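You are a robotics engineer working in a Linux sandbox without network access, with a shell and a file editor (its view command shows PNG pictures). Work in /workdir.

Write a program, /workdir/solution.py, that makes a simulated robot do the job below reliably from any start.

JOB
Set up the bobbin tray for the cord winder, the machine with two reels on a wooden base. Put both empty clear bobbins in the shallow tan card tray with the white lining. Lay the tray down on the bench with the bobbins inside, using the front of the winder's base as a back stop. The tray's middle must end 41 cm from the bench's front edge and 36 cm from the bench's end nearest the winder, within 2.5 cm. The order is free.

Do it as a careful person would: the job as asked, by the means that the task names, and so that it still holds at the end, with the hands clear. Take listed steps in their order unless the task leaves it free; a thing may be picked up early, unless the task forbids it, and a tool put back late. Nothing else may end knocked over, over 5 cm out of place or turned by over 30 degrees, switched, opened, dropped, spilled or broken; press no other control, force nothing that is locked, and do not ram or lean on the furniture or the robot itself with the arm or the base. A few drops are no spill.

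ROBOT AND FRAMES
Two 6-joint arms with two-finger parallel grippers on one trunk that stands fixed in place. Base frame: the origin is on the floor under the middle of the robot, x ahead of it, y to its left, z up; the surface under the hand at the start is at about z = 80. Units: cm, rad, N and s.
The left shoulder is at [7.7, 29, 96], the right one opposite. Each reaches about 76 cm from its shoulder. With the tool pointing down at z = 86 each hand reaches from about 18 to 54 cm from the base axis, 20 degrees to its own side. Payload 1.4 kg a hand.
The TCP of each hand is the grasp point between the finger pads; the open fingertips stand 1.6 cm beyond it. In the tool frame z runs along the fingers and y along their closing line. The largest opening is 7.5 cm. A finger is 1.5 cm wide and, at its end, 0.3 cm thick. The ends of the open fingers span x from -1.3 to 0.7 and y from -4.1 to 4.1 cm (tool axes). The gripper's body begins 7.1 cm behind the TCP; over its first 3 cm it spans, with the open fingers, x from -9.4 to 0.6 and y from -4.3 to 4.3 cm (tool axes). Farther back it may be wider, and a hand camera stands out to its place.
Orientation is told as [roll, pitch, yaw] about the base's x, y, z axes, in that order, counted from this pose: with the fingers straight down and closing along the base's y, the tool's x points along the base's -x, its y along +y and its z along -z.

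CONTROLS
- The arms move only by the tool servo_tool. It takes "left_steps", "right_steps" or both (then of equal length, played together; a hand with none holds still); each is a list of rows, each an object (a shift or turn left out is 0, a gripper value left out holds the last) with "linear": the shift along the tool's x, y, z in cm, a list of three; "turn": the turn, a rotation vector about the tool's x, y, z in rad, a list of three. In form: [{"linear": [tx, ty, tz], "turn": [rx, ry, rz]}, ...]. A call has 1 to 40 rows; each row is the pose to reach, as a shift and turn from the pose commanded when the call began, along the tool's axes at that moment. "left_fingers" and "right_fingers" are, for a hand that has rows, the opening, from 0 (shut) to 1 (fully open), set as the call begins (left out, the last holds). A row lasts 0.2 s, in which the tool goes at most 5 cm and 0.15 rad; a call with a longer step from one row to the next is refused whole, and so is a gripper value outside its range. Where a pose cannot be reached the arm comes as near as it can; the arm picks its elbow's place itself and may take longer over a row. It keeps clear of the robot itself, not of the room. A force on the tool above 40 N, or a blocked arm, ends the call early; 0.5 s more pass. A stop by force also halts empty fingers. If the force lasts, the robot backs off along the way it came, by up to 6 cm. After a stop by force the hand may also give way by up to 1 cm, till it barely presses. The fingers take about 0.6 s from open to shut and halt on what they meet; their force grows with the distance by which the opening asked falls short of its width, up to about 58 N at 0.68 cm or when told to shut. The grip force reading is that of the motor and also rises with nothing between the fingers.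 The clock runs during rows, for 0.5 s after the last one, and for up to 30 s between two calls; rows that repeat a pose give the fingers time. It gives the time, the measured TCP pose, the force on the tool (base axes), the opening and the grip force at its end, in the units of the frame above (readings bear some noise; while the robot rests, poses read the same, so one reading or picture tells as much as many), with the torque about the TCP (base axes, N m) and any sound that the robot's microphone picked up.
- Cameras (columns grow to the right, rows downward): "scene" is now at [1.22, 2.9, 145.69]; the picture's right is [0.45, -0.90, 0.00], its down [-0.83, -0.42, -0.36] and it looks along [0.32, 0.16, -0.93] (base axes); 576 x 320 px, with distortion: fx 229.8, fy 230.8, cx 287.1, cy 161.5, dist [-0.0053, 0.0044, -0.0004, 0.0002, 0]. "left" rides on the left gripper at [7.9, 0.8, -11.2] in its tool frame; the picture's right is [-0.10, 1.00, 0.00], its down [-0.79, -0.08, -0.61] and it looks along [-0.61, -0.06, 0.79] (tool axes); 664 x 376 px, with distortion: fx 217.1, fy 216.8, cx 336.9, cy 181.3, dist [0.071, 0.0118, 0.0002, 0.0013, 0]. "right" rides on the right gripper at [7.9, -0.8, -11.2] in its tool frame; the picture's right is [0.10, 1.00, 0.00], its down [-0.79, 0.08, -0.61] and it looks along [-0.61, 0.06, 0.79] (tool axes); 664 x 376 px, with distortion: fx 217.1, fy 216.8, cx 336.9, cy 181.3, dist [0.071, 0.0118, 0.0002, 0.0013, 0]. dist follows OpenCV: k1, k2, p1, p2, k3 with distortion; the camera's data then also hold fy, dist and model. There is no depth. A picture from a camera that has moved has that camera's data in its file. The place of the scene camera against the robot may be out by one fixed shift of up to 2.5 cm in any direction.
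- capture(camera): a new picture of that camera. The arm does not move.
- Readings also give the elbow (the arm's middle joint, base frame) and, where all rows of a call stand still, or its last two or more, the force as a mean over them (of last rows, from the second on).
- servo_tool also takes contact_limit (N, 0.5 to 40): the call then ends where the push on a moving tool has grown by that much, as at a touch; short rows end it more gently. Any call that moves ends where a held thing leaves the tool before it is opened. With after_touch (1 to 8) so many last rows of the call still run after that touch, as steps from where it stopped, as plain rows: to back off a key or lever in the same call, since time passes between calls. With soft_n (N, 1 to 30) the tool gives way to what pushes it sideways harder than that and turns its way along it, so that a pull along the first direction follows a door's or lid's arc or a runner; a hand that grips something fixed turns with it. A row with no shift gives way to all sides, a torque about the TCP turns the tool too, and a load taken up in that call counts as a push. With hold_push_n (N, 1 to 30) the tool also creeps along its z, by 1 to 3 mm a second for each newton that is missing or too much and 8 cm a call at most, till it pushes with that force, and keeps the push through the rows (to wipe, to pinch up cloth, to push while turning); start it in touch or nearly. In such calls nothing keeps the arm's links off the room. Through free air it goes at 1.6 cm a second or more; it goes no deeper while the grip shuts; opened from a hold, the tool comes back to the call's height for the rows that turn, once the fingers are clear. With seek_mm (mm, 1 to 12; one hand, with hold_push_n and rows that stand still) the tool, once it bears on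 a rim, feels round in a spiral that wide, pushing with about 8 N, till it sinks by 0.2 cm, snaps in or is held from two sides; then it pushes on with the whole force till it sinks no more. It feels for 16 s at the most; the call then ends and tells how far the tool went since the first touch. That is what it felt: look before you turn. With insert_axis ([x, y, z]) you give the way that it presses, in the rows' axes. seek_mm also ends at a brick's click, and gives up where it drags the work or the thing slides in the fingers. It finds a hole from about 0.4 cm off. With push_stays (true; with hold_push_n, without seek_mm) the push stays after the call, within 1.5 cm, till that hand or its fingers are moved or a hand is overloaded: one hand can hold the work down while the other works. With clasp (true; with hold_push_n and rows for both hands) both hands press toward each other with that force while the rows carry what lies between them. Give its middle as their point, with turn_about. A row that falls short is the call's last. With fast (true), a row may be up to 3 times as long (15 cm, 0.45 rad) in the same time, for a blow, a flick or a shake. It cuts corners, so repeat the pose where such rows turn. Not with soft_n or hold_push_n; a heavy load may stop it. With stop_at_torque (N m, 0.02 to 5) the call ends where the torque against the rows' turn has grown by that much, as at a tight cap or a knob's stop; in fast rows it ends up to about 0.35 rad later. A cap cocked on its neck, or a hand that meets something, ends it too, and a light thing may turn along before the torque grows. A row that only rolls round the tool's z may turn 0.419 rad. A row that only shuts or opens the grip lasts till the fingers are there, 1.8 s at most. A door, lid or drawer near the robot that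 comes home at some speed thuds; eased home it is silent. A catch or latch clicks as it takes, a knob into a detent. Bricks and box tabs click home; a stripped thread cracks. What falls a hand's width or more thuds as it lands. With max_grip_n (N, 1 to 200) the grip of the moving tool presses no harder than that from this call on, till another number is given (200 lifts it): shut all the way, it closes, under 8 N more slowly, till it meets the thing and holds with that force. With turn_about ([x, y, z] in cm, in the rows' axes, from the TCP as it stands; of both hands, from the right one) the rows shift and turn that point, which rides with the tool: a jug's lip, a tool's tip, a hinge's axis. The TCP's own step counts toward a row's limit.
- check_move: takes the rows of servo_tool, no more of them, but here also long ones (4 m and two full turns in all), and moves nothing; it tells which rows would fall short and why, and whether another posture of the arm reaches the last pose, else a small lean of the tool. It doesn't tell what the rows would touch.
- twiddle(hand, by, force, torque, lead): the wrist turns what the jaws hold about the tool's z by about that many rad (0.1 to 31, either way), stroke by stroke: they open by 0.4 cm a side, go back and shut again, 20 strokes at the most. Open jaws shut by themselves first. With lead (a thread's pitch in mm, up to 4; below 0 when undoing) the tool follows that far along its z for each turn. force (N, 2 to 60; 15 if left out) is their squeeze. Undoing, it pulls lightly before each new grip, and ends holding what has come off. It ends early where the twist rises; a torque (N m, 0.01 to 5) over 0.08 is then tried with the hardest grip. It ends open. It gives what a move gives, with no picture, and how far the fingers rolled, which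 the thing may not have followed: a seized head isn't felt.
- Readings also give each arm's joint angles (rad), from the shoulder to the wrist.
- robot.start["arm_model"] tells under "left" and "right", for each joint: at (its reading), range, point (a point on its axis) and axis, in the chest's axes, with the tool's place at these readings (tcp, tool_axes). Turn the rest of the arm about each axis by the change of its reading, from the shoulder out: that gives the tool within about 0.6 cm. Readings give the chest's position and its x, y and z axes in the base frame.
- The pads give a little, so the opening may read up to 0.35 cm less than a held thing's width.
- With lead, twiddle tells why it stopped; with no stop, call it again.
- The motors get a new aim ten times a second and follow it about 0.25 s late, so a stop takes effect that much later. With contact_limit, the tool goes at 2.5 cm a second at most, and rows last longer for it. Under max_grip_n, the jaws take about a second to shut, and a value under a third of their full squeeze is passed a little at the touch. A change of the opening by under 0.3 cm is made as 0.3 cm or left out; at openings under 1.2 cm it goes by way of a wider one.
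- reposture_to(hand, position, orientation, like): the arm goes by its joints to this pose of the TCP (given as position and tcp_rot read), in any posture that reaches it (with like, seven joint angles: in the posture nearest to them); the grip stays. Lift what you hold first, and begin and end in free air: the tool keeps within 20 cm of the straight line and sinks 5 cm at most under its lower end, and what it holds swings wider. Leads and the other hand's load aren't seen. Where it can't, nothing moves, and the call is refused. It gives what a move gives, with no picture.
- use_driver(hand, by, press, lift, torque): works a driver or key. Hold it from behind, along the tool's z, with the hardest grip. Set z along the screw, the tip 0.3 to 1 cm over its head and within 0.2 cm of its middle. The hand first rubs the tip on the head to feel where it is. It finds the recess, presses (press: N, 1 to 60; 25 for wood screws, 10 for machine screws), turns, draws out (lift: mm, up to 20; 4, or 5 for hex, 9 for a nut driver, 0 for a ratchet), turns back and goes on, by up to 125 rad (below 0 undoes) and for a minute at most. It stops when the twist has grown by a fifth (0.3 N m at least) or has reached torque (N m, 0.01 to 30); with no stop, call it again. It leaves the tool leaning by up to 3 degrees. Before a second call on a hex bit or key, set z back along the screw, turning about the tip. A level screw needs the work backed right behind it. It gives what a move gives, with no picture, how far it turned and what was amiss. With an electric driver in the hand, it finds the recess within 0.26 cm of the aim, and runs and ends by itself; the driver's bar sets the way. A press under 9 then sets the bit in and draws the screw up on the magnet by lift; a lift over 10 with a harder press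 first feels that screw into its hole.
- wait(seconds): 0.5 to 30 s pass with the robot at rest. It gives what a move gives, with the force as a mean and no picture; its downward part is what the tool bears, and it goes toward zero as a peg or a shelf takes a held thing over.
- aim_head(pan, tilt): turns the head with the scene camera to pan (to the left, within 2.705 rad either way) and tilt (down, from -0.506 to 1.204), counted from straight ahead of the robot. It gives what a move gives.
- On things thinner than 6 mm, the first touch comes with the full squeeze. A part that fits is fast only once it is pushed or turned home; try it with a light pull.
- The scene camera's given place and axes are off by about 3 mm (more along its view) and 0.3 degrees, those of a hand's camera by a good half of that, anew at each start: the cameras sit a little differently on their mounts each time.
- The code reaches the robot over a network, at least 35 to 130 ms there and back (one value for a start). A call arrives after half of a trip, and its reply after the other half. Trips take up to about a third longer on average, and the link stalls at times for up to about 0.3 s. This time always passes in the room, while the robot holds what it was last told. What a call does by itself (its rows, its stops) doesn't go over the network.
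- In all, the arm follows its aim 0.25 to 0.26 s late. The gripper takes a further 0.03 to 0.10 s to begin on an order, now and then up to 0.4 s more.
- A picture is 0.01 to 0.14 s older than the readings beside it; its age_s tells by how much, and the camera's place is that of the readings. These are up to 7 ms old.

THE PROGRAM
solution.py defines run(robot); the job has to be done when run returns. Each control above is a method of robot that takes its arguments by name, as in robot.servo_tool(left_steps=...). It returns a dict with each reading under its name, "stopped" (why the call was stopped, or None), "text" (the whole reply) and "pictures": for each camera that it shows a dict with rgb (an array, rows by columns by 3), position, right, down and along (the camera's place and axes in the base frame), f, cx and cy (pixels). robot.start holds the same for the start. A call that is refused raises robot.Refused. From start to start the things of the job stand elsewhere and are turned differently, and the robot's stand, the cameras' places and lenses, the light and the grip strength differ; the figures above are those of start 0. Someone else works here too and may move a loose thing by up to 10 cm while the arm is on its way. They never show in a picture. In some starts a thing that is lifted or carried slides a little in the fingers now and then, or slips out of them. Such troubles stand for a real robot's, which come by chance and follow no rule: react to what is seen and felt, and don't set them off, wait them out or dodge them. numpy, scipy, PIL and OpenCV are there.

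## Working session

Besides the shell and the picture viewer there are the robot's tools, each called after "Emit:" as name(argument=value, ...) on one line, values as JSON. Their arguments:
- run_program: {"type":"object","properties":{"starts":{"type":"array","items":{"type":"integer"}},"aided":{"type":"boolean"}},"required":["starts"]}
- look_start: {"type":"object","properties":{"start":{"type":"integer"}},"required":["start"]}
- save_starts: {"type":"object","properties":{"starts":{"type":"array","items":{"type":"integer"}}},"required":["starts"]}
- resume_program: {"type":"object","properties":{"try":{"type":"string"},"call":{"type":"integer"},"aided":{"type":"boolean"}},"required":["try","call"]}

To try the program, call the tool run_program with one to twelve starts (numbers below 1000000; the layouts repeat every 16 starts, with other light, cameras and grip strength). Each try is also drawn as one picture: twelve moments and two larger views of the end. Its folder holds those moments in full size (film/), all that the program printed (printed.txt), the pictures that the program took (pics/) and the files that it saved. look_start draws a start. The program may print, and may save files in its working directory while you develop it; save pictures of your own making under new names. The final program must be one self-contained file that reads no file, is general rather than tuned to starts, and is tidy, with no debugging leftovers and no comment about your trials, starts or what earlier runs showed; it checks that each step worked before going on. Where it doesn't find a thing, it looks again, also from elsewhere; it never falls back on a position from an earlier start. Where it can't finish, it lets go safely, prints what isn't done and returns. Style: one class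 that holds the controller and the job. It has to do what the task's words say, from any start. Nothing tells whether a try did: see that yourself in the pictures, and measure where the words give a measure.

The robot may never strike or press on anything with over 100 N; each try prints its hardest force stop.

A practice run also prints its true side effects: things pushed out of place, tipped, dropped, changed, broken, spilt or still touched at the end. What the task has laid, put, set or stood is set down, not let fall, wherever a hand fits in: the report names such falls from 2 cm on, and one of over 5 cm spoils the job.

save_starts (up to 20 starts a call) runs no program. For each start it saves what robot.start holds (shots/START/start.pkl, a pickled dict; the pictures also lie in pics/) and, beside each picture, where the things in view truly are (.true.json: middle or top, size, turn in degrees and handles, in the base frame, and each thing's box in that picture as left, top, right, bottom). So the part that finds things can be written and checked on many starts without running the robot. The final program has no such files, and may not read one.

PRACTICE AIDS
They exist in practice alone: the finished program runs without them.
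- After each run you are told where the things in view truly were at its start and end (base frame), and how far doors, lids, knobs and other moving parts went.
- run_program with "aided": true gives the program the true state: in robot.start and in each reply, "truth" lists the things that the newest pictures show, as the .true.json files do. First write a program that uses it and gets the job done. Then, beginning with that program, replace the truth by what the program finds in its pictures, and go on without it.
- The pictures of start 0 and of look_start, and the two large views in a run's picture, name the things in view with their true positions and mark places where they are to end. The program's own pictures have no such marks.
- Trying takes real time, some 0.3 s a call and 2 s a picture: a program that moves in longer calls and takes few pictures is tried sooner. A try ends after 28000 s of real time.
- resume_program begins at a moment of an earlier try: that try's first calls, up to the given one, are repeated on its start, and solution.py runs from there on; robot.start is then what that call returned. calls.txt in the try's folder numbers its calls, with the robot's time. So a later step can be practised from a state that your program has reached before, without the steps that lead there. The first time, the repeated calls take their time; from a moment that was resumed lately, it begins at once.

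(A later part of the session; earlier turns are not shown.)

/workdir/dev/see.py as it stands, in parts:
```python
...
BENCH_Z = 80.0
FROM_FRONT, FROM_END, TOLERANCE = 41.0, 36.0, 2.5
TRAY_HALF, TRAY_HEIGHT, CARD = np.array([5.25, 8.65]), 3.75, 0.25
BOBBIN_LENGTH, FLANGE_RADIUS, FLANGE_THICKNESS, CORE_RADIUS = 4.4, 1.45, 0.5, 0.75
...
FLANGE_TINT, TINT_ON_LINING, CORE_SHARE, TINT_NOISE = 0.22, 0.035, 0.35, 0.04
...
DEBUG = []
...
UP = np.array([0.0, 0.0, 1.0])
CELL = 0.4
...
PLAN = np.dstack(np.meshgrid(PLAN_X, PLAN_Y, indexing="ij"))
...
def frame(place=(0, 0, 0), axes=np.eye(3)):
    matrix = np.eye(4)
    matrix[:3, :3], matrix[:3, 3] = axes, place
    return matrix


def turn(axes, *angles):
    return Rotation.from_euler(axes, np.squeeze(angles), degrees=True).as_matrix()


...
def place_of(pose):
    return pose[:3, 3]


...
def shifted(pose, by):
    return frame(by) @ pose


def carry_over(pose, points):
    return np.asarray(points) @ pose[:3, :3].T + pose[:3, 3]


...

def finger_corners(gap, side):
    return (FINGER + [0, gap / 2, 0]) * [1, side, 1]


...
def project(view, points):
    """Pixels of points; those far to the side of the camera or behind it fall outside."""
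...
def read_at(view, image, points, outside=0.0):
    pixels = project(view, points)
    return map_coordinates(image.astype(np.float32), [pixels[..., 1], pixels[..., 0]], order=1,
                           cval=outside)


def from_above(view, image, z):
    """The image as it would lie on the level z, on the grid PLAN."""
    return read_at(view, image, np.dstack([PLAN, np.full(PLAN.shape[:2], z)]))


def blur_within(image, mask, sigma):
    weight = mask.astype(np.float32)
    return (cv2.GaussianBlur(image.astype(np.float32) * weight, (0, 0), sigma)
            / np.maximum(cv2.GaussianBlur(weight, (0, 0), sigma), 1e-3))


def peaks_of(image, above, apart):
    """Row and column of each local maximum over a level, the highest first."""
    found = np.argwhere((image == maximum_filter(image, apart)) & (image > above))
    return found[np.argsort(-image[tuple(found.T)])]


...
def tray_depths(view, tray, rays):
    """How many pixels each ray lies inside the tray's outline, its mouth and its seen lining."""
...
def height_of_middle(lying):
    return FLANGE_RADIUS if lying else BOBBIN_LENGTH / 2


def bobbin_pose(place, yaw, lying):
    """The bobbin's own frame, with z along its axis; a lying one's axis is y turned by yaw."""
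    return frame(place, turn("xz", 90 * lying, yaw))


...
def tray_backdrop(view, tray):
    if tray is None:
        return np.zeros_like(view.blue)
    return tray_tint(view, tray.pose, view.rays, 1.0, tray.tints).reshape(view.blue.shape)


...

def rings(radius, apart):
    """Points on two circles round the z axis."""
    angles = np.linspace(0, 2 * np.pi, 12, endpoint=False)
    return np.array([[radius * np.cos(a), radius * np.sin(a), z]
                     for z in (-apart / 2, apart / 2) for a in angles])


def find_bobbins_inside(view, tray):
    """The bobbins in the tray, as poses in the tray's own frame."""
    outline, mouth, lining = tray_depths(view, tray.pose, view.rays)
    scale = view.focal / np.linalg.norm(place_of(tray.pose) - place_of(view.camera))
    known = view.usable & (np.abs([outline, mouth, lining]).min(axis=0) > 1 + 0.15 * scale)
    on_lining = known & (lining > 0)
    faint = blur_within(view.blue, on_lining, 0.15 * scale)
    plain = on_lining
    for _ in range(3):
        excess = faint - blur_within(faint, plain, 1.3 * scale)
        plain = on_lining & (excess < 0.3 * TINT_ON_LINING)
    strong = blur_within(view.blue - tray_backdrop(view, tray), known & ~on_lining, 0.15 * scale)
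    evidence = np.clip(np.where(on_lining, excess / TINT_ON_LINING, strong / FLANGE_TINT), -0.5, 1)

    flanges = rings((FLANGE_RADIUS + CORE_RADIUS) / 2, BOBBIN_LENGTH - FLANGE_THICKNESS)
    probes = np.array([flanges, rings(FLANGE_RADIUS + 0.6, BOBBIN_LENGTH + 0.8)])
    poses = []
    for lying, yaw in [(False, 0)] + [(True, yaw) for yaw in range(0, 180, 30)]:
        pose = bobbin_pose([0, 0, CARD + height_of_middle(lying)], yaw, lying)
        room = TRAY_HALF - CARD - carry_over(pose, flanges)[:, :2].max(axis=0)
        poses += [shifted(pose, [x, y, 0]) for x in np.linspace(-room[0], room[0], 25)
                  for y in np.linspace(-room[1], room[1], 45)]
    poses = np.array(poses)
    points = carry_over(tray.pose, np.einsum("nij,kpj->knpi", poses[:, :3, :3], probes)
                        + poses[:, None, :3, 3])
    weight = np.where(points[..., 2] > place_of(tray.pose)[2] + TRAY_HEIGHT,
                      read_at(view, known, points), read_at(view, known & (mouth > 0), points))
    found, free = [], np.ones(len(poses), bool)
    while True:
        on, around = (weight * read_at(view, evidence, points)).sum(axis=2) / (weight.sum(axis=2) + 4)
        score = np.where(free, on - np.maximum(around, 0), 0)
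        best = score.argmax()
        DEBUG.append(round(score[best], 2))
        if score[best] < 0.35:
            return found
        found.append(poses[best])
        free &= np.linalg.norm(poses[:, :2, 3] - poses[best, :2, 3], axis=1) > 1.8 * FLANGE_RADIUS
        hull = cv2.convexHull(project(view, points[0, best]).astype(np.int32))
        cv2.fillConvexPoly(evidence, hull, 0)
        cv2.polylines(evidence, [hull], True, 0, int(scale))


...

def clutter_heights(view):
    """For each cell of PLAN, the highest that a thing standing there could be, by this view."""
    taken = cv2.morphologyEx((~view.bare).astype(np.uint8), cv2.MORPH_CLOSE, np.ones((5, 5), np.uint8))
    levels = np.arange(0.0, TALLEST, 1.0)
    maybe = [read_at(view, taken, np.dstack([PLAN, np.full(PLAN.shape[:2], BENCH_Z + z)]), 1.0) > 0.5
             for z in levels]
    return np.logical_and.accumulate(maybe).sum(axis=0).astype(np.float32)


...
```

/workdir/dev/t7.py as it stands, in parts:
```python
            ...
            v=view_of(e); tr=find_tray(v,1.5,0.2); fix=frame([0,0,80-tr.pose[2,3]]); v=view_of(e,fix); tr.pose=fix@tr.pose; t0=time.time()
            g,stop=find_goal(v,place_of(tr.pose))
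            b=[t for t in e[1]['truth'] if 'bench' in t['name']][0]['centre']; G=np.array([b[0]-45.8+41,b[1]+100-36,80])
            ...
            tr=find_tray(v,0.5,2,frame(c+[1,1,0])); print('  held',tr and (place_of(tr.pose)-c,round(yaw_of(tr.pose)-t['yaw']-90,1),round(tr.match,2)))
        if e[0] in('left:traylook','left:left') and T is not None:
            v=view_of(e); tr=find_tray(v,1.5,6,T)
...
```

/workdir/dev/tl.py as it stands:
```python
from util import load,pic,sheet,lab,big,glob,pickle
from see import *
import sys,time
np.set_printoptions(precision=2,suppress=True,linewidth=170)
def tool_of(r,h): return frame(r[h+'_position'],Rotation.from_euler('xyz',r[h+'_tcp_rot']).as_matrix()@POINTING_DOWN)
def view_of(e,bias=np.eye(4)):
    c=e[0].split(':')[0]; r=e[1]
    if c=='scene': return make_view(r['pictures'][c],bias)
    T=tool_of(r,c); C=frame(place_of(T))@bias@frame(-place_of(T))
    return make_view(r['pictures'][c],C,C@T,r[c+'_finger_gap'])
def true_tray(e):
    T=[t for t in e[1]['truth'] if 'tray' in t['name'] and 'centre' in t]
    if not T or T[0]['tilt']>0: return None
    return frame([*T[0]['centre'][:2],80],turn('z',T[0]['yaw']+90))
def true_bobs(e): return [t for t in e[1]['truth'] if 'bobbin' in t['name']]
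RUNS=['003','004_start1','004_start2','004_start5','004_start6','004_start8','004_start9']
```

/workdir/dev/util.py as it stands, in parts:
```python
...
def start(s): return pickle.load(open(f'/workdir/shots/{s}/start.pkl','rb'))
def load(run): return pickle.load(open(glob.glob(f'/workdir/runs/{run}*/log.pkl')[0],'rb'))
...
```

View /workdir/v/a.png

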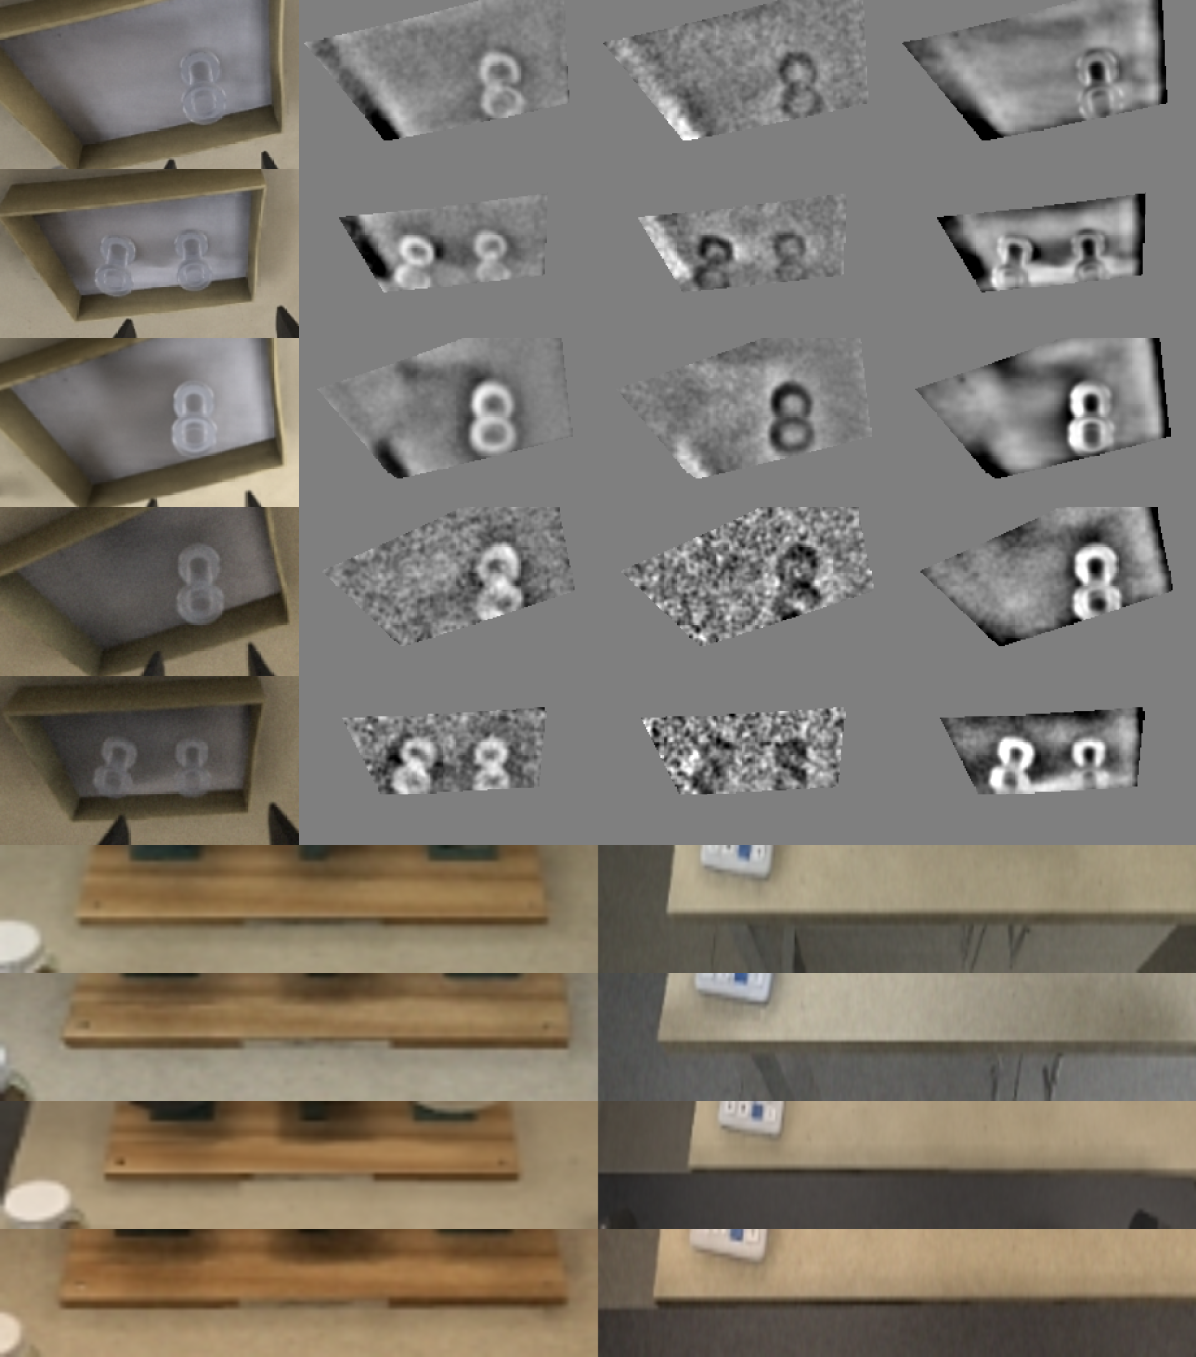

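```bash
cd /workdir/dev; python - <<'E'
s=open('see.py').read()
a=s.index("def rings("); b=s.index("def clutter_heights")
s=s[:a]+'''def find_bobbins_inside(view, tray):
    """The bobbins in the tray, as poses in the tray's own frame."""
    outline, mouth, lining = tray_depths(view, tray.pose, view.rays)
    scale = view.focal / np.linalg.norm(place_of(tray.pose) - place_of(view.camera))
    known = view.usable & (np.abs([outline, mouth, lining]).min(axis=0) > 1 + 0.15 * scale)
    on_lining = known & (lining > 0)
    if not on_lining.any():
        return []
    faint = np.where(on_lining, blur_within(view.blue, on_lining, 0.15 * scale), 1)
    faint = cv2.morphologyEx(faint, cv2.MORPH_TOPHAT, disc(1.3 * scale))
    faint = (faint - np.median(faint[on_lining])) / TINT_ON_LINING
    strong = blur_within(view.blue - tray_backdrop(view, tray), known & ~on_lining, 0.15 * scale)
    evidence = np.clip(np.where(on_lining, faint, strong / FLANGE_TINT), -0.5, 1)

    flanges = rings((FLANGE_RADIUS + CORE_RADIUS) / 2, BOBBIN_LENGTH - FLANGE_THICKNESS)
    poses = []
    for lying, yaw in [(False, 0)] + [(True, yaw) for yaw in range(0, 180, 30)]:
        pose = bobbin_pose([0, 0, CARD + height_of_middle(lying)], yaw, lying)
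        room = TRAY_HALF - CARD - carry_over(pose, flanges)[:, :2].max(axis=0)
        poses += [shifted(pose, [x, y, 0]) for x in np.linspace(-room[0], room[0], 25)
                  for y in np.linspace(-room[1], room[1], 45)]
    poses = np.array(poses)
    points = carry_over(tray.pose, flanges @ poses[:, :3, :3].transpose(0, 2, 1)
                        + poses[:, None, :3, 3])
    weight = np.where(points[..., 2] > place_of(tray.pose)[2] + TRAY_HEIGHT,
                      read_at(view, known, points), read_at(view, known & (mouth > 0), points))
    found, free = [], np.ones(len(poses), bool)
    while True:
        score = free * (weight * read_at(view, evidence, points)).sum(axis=1) / (weight.sum(axis=1) + 4)
        best = (score * (1 + 0.2 * poses[:, 2, 2])).argmax()
        DEBUG.append(round(score[best], 2))
        if score[best] < 0.4:
            return found
        found.append(poses[best])
        free &= np.linalg.norm(poses[:, :2, 3] - poses[best, :2, 3], axis=1) > 1.8 * FLANGE_RADIUS
        hull = cv2.convexHull(project(view, points[best]).astype(np.int32))
        cv2.fillConvexPoly(evidence, hull, 0)
        cv2.polylines(evidence, [hull], True, 0, int(scale))


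# ---------------------------------------------------------------------------------- the bench

def find_edge(view, start, heading, length):
    """Where the bare bench first ends in a line of some length, going from start toward a heading.

    Gives the line's outward normal and its distance from the origin along that, or None.
    """
    out, along = np.arange(2.0, 70.0, 0.2), np.arange(-60.0, 60.0, 0.5)
    light = cv2.GaussianBlur(view.light, (0, 0), 0.7)
    angles, support = heading + np.arange(-10, 10.1, 0.5), []
    for angle in angles:
        normal, tangent, _ = turn("z", angle).T
        points = start + out[:, None, None] * normal + along[:, None] * tangent
        level, bare = read_at(view, light, points, np.nan), read_at(view, view.bare, points)
        drop = np.nan_to_num(level[6:-4] - level[10:])
        support.append(np.pad((np.tanh(drop / 0.3) * bare[:-10]).sum(axis=1) * 0.5, (8, 2)))
    lengths, best_angles = np.max(support, axis=0), angles[np.argmax(support, axis=0)]
    edges = peaks_of(lengths, max(length, lengths.max() / 3), 21)
    if not len(edges):
        return None
    normal = turn("z", best_angles[edges.min()])[:, 0]
    DEBUG.append([(round(out[e[0]],1),round(lengths[e[0]])) for e in edges])
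    return normal, normal @ start + out[edges.min()]


def find_winder(view, tray):
    """The middle of the front of the nearest wide wooden thing behind the tray, or None."""
    wood = (from_above(view, view.wood, BENCH_Z) > 0.5) & (PLAN[..., 0] > place_of(tray)[0])
    wood = cv2.morphologyEx(wood.astype(np.uint8), cv2.MORPH_OPEN, disc(2))
    boxes = cv2.connectedComponentsWithStats(wood)[2][1:, :4]
    fronts = [(row, column + width // 2) for column, row, width, _ in boxes if width * CELL > 20]
    return np.r_[PLAN[min(fronts)], BENCH_Z] if fronts else None


def find_goal(view, tray):
    """The tray's pose at the asked place, and how far behind that the winder's base stops it."""
    winder = find_winder(view, tray)
    if winder is None:
        return None
    front = find_edge(view, place_of(tray), 180, 30)
    foot = find_edge(view, winder - [7, 0, 0], 0, 12)
    ends = list(filter(None, (find_edge(view, place_of(tray), side, 30) for side in (90, -90))))
    if front is None or foot is None or not ends:
        return None
    end = min(ends, key=lambda edge: edge[1] - edge[0] @ winder)
    middle = np.linalg.solve([front[0], end[0], UP],
                             [front[1] - FROM_FRONT, end[1] - FROM_END, BENCH_Z])
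    to_stop = foot[1] - foot[0] @ middle - TRAY_HALF[0]
    if abs(to_stop) > 2 * TOLERANCE:
        return None
    return frame(middle, turn("z", np.degrees(np.arctan2(-front[0][1], -front[0][0])))), to_stop


'''+s[b:]
s=s.replace('''def finger_corners''','''def rings(radius, apart):
    """Points on two circles round the z axis."""
    return np.array([[radius * np.cos(a), radius * np.sin(a), z] for z in (-apart / 2, apart / 2)
                     for a in np.linspace(0, 2 * np.pi, 12, endpoint=False)])


def finger_corners''').replace('''def peaks_of''','''def disc(radius):
    return cv2.getStructuringElement(cv2.MORPH_ELLIPSE, (2 * round(radius) + 1,) * 2)


def peaks_of''')
open('see.py','w').write(s)
s=open('t7.py').read().replace("find_goal(v,place_of(tr.pose))","find_goal(v,tr.pose)").replace("'left:left')","'left:left','right:left')"); open('t7.py','w').write(s)
E
python t7.py
```

```text
003
  goal err [ 0.1 -0.1  0. ] -0.0 stop 1.38 [[((17.6), 87)], [((6.4), 31), ((48.4), 14)], [((32.6), 61)]]
   left:left 1 1 [0.68 0.08] [ 0.1  0.2 -0. ] 0.2
   right:left 2 2 [0.78 0.72 0.23] [ 0.1  0.2 -0. ] [ 0.4  0.1 -0. ] 0.2
004_start1
  goal err [ 0.2 -0.3  0. ] -0.0 stop 1.38 [[((13.8), 83)], [((6.6), 31), ((24.0), 15), ((27.8), 13), ((69.2), 13)], [((29.6), 61)]]
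   left:left 1 1 [0.73 0.04] [ 0.1  0.2 -0. ] 0.1
   right:left 2 1 [0.53 0.37] [ 0.1 -0.2 -0. ] 0.2
   left:traylook 2 2 [0.71 0.59 0.17] [-2.7  0.2 -0.8] [ 0.5 -0.2 -0. ] 0.2
004_start2
  goal err [0.1 0.  0. ] -0.0 stop 1.65 [[((14.2), 93)], [((6.8), 31), ((25.8), 16), ((49.6), 13)], [((44.2), 60)]]
   left:left 1 1 [0.45 0.07] [ 0.  0. -0.] 0.2
   right:left 2 2 [0.43 0.41 0.05] [ 0.  0. -0.] [ 0.1  0.  -0. ] 0.2
   left:traylook 2 2 [0.55 0.43 0.13] [ 0.1  0.  -0. ] [ 0.  0. -0.] 0.2
004_start5
  goal err [0.06 0.2  0.  ] -0.5 stop 1.71 [[((14.8), 92)], [((6.8), 33), ((25.0), 15)], [((42.4), 63)]]
   left:left 1 1 [0.71 0.05] [ 0.   0.3 -0. ] 0.1
   right:left 2 1 [0.53 0.33] [ 0.2  0.  -0. ] 0.2
   left:traylook 2 2 [0.7  0.62 0.22] [-2.6  0.3 -0.8] [-2.8  0.3 -0.8] 0.2
004_start6
  goal err [ 0.23 -0.1   0.  ] -0.5 stop 1.22 [[((17.0), 96)], [((6.6), 30)], [((39.6), 64)]]
   left:left 1 1 [0.6  0.15] [-0.1  0.3 -0. ] 0.1
   right:left 2 2 [0.64 0.63 0.11] [ 0.3  0.3 -0. ] [ 0.2 -0.1 -0. ] 0.2
   left:traylook 2 2 [0.54 0.53 0.18] [-0.1 -0.1 -0. ] [ 0.3 -0.1 -0. ] 0.2
004_start8
  goal err [ 0.2  -0.09  0.  ] -0.0 stop 1.24 [[((17.0), 88)], [((7.0), 33), ((28.4), 14), ((23.4), 14), ((69.2), 13)], [((30.0), 64)]]
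   left:left 1 1 [0.82 0.12] [ 0.   0.2 -0. ] 0.2
   right:left 2 1 [0.63 0.35] [ 0.2 -0.2 -0. ] 0.1
   left:traylook 2 2 [0.73 0.64 0.28] [-2.6  0.1 -0.8] [-2.8  0.2 -0.8] 0.2
004_start9
  goal err [0.1 0.  0. ] -0.5 stop 1.32 [[((15.2), 92)], [((6.2), 30), ((24.0), 17), ((28.2), 15)], [((36.4), 64)]]
   left:left 1 1 [0.63 0.04] [-0.   0.2 -0. ] 0.3
   right:left 2 1 [0.42 0.31] [ 0.1 -0.1 -0. ] 0.2
   left:traylook 2 2 [0.58 0.61 0.12] [ 0.4 -0.1 -0. ] [-2.8  0.2 -0.8] 0.2
```

```bash
cd /workdir/dev; for r in 1.8 2.3; do sed -i -E "s/disc\([0-9.]+ \* scale\)/disc($r * scale)/" see.py; echo r=$r; python t7.py | grep -v -e goal -e '^0'| cut -c4-90; done
```

```text
r=1.8
left:left 1 1 [0.8  0.12] [-0.2  0.2 -0. ] 0.2
right:left 2 2 [0.82 0.82 0.28] [ 0.4  0.1 -0. ] [ 0.1  0.2 -0. ] 0.2
left:left 1 1 [0.8  0.06] [ 0.1  0.2 -0. ] 0.2
right:left 2 2 [0.65 0.6  0.05] [ 0.1  0.1 -0. ] [ 0.1 -0.1 -0. ] 0.2
left:traylook 2 2 [0.71 0.67 0.12] [-0.3  0.2 -0. ] [ 0.1  0.1 -0. ] 0.2
left:left 1 1 [0.58 0.1 ] [ 0.  0. -0.] 0.2
right:left 2 2 [0.71 0.56 0.05] [ 0.1  0.  -0. ] [ 0.  0. -0.] 0.2
left:traylook 2 2 [0.64 0.59 0.13] [ 0.1  0.  -0. ] [ 0.  0. -0.] 0.2
left:left 1 1 [0.74 0.09] [ 0.   0.3 -0. ] 0.2
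right:left 2 2 [0.64 0.58 0.05] [ 0.2  0.  -0. ] [ 0. -0. -0.] 0.2
left:traylook 2 2 [0.72 0.63 0.24] [ 0.2  0.  -0. ] [ 0. -0. -0.] 0.2
left:left 1 1 [0.65 0.18] [ 0.3  0.3 -0. ] 0.2
right:left 2 2 [0.78 0.76 0.11] [ 0.3  0.3 -0. ] [ 0.2 -0.1 -0. ] 0.2
left:traylook 2 2 [0.64 0.62 0.17] [ 0.3  0.3 -0. ] [ 0.2 -0.1 -0. ] 0.2
left:left 1 1 [0.82 0.13] [ 0.   0.2 -0. ] 0.2
right:left 2 2 [0.62 0.54 0.14] [ 0.2 -0.2 -0. ] [ 0.3  0.2 -0. ] 0.2
left:traylook 2 2 [0.67 0.74 0.26] [ 0.2  0.1 -0. ] [-2.8  0.2 -0.8] 0.2
left:left 1 1 [0.83 0.05] [-0.   0.2 -0. ] 0.2
right:left 2 2 [0.62 0.6  0.08] [ 0.2  0.2 -0. ] [ 0.1 -0.1 -0. ] 0.2
left:traylook 2 2 [0.7  0.66 0.07] [-0.1  0.2 -0. ] [ 0.1 -0.1 -0. ] 0.2
r=2.3
left:left 1 1 [0.85 0.16] [-0.2  0.2 -0. ] 0.2
right:left 2 2 [0.84 0.82 0.14] [-0.3  0.1 -0. ] [ 0.1  0.2 -0. ] 0.2
left:left 1 1 [0.85 0.07] [ 0.1  0.2 -0. ] 0.2
right:left 2 2 [0.8  0.79 0.05] [ 0.1  0.2 -0. ] [-0.2 -0.2 -0. ] 0.3
left:traylook 2 2 [0.77 0.72 0.17] [-0.3  0.2 -0. ] [ 0.1  0.1 -0. ] 0.2
left:left 1 1 [0.64 0.1 ] [ 0.  0. -0.] 0.2
right:left 2 2 [0.75 0.61 0.05] [ 0.1  0.  -0. ] [ 0.  0. -0.] 0.2
left:traylook 2 2 [0.7  0.62 0.2 ] [ 0.1  0.  -0. ] [ 0.  0. -0.] 0.2
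left:left 1 1 [0.78 0.11] [ 0.   0.3 -0. ] 0.2
right:left 2 2 [0.75 0.67 0.08] [ 0.2  0.  -0. ] [ 0. -0. -0.] 0.2
left:traylook 2 2 [0.72 0.62 0.3 ] [-0.1  0.  -0. ] [ 0. -0. -0.] 0.2
left:left 1 1 [0.78 0.34] [ 0.6 -0.1 -0. ] 0.2
right:left 2 2 [0.85 0.81 0.12] [-0.1 -0.1 -0. ] [ 0.3  0.3 -0. ] 0.3
left:traylook 2 2 [0.76 0.7  0.19] [ 0.2 -0.1 -0. ] [ 0.3  0.3 -0. ] 0.2
left:left 1 1 [0.86 0.14] [ 0.   0.2 -0. ] 0.2
right:left 2 2 [0.81 0.64 0.13] [-0.1 -0.2 -0. ] [ 0.3  0.2 -0. ] 0.2
left:traylook 2 2 [0.75 0.66 0.12] [-0.4  0.1 -0. ] [ 0.   0.2 -0. ] 0.2
left:left 1 1 [0.85 0.07] [-0.   0.2 -0. ] 0.2
right:left 2 2 [0.71 0.68 0.08] [ 0.2  0.2 -0. ] [ 0.1 -0.1 -0. ] 0.2
left:traylook 2 2 [0.72 0.68 0.15] [-0.1  0.2 -0. ] [ 0.4 -0.1 -0. ] 0.2
```

```bash
cd /workdir/dev; sed -i -E "s/disc\([0-9.]+ \* scale\)/disc(2.1 * scale)/" see.py; python - <<'E'
from util import *
s=start(0); print([k for k in s]); print({k:s[k] for k in s if 'chest' in k}); m=s['arm_model']['left']; print(m['at'],m['axis'],m['tcp'])
import pickle
M,mv=pickle.load(open('/workdir/runs/004_start2/moves.pkl','rb')); print(mv[5][3]['text'][:300])
for h,R,t,r in mv[-14:]: print(h,t,(np.array(r[h+'_position'])-t).round(2),r[h+'_contact_force'],r[h+'_finger_gap'])
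E
```

```text
['stopped', 'text', 'time_s', 'left_position', 'left_tcp_rot', 'left_contact_force', 'left_moment', 'left_finger_gap', 'left_finger_force', 'left_joint angles', 'left_elbow', 'right_position', 'right_tcp_rot', 'right_contact_force', 'right_moment', 'right_finger_gap', 'right_finger_force', 'right_joint angles', 'right_elbow', 'chest position', 'chest axes', 'head pan, tilt', 'pictures', 'arm_model']
{'chest position': [0.0, -0.01, 96.01], 'chest axes': [[1.0, -0.0002, 0.0], [0.0002, 1.0, 0.0], [0.0, 0.0, 1.0]]}
[0.52255, 0.23946, 0.0, 1.47061, 1.42471, 1.56347, 0.51906] [[0.0, 0.0, -1.0], [0.4991, 0.8665, 0.0], [0.0, 0.0, 0.0], [0.4991, 0.8665, 0.0], [0.4991, 0.8665, 0.0], [0.8665, -0.4991, 0.0069], [-0.0023, 0.0097, 1.0]] [30.59, 13.18, 4.15]
time_s: 10.7
left_position: [49.01, 20.67, 88.94]
left_tcp_rot: [0.002, -0.272, -0.21]
left_contact_force: [-2.8, 1.1, 0.3]
left_moment: [-0.01, -0.04, 0.01]
left_finger_gap: 7.5
left_finger_force: 0.0
left_joint angles: [0.215, 0.602, 0.0, 1.388, 0.88, 1.573, 0.005]
left_elbow: [22.59, 26.39, 117.7
left [40.3  4.3 82.8] [ 0.14 -0.17  0.53] [-0.3, -0.9, 2.0] 3.86
left [40.16  4.47 82.27] [ 0.14 -0.2   0.48] [-0.3, -1.0, 1.7] 3.86
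left [40.16  4.47 82.27] [ 0.18 -0.45  0.44] [-2.3, 1.0, 0.9] 0.22
left [40.16  4.47 85.77] [-0.51  0.38 -1.05] [-0.5, -0.3, -3.6] 0.22
left [65.  12.5 85.8] [-0.28  0.01  0.14] [-8.4, 2.9, -0.7] 0.22
left [66.  12.5 82.5] [ 0.11 -0.18  1.  ] [-8.5, 3.2, 1.4] 0.22
left [66.8 12.5 82.5] [ 0.18 -0.34  0.88] [-9.4, 3.2, 1.2] 0.22
left [67.6 12.5 82.5] [ 0.2  -0.31  0.9 ] [-15.7, 4.7, 1.4] 0.22
left [68.4 12.5 82.5] [-0.02 -0.2   0.96] [-11.6, 3.1, 2.0] 0.22
left [69.2 12.5 82.5] [-0.45 -0.17  1.1 ] [-2.4, -0.1, 3.0] 0.24
left [70.  12.5 82.5] [-0.57 -0.34  1.39] [-6.4, 1.0, 3.6] 0.25
left [70.  12.5 82.5] [-0.31 -0.12 -0.08] [1.4, -0.5, 0.3] 3.05
left [68.  12.5 90.5] [0.21 0.14 0.52] [-4.3, 1.5, 1.2] 3.05
left [ 27.  38. 102.] [ 0.2   0.04 -0.03] [4.0, -0.3, 2.6] 3.05
```

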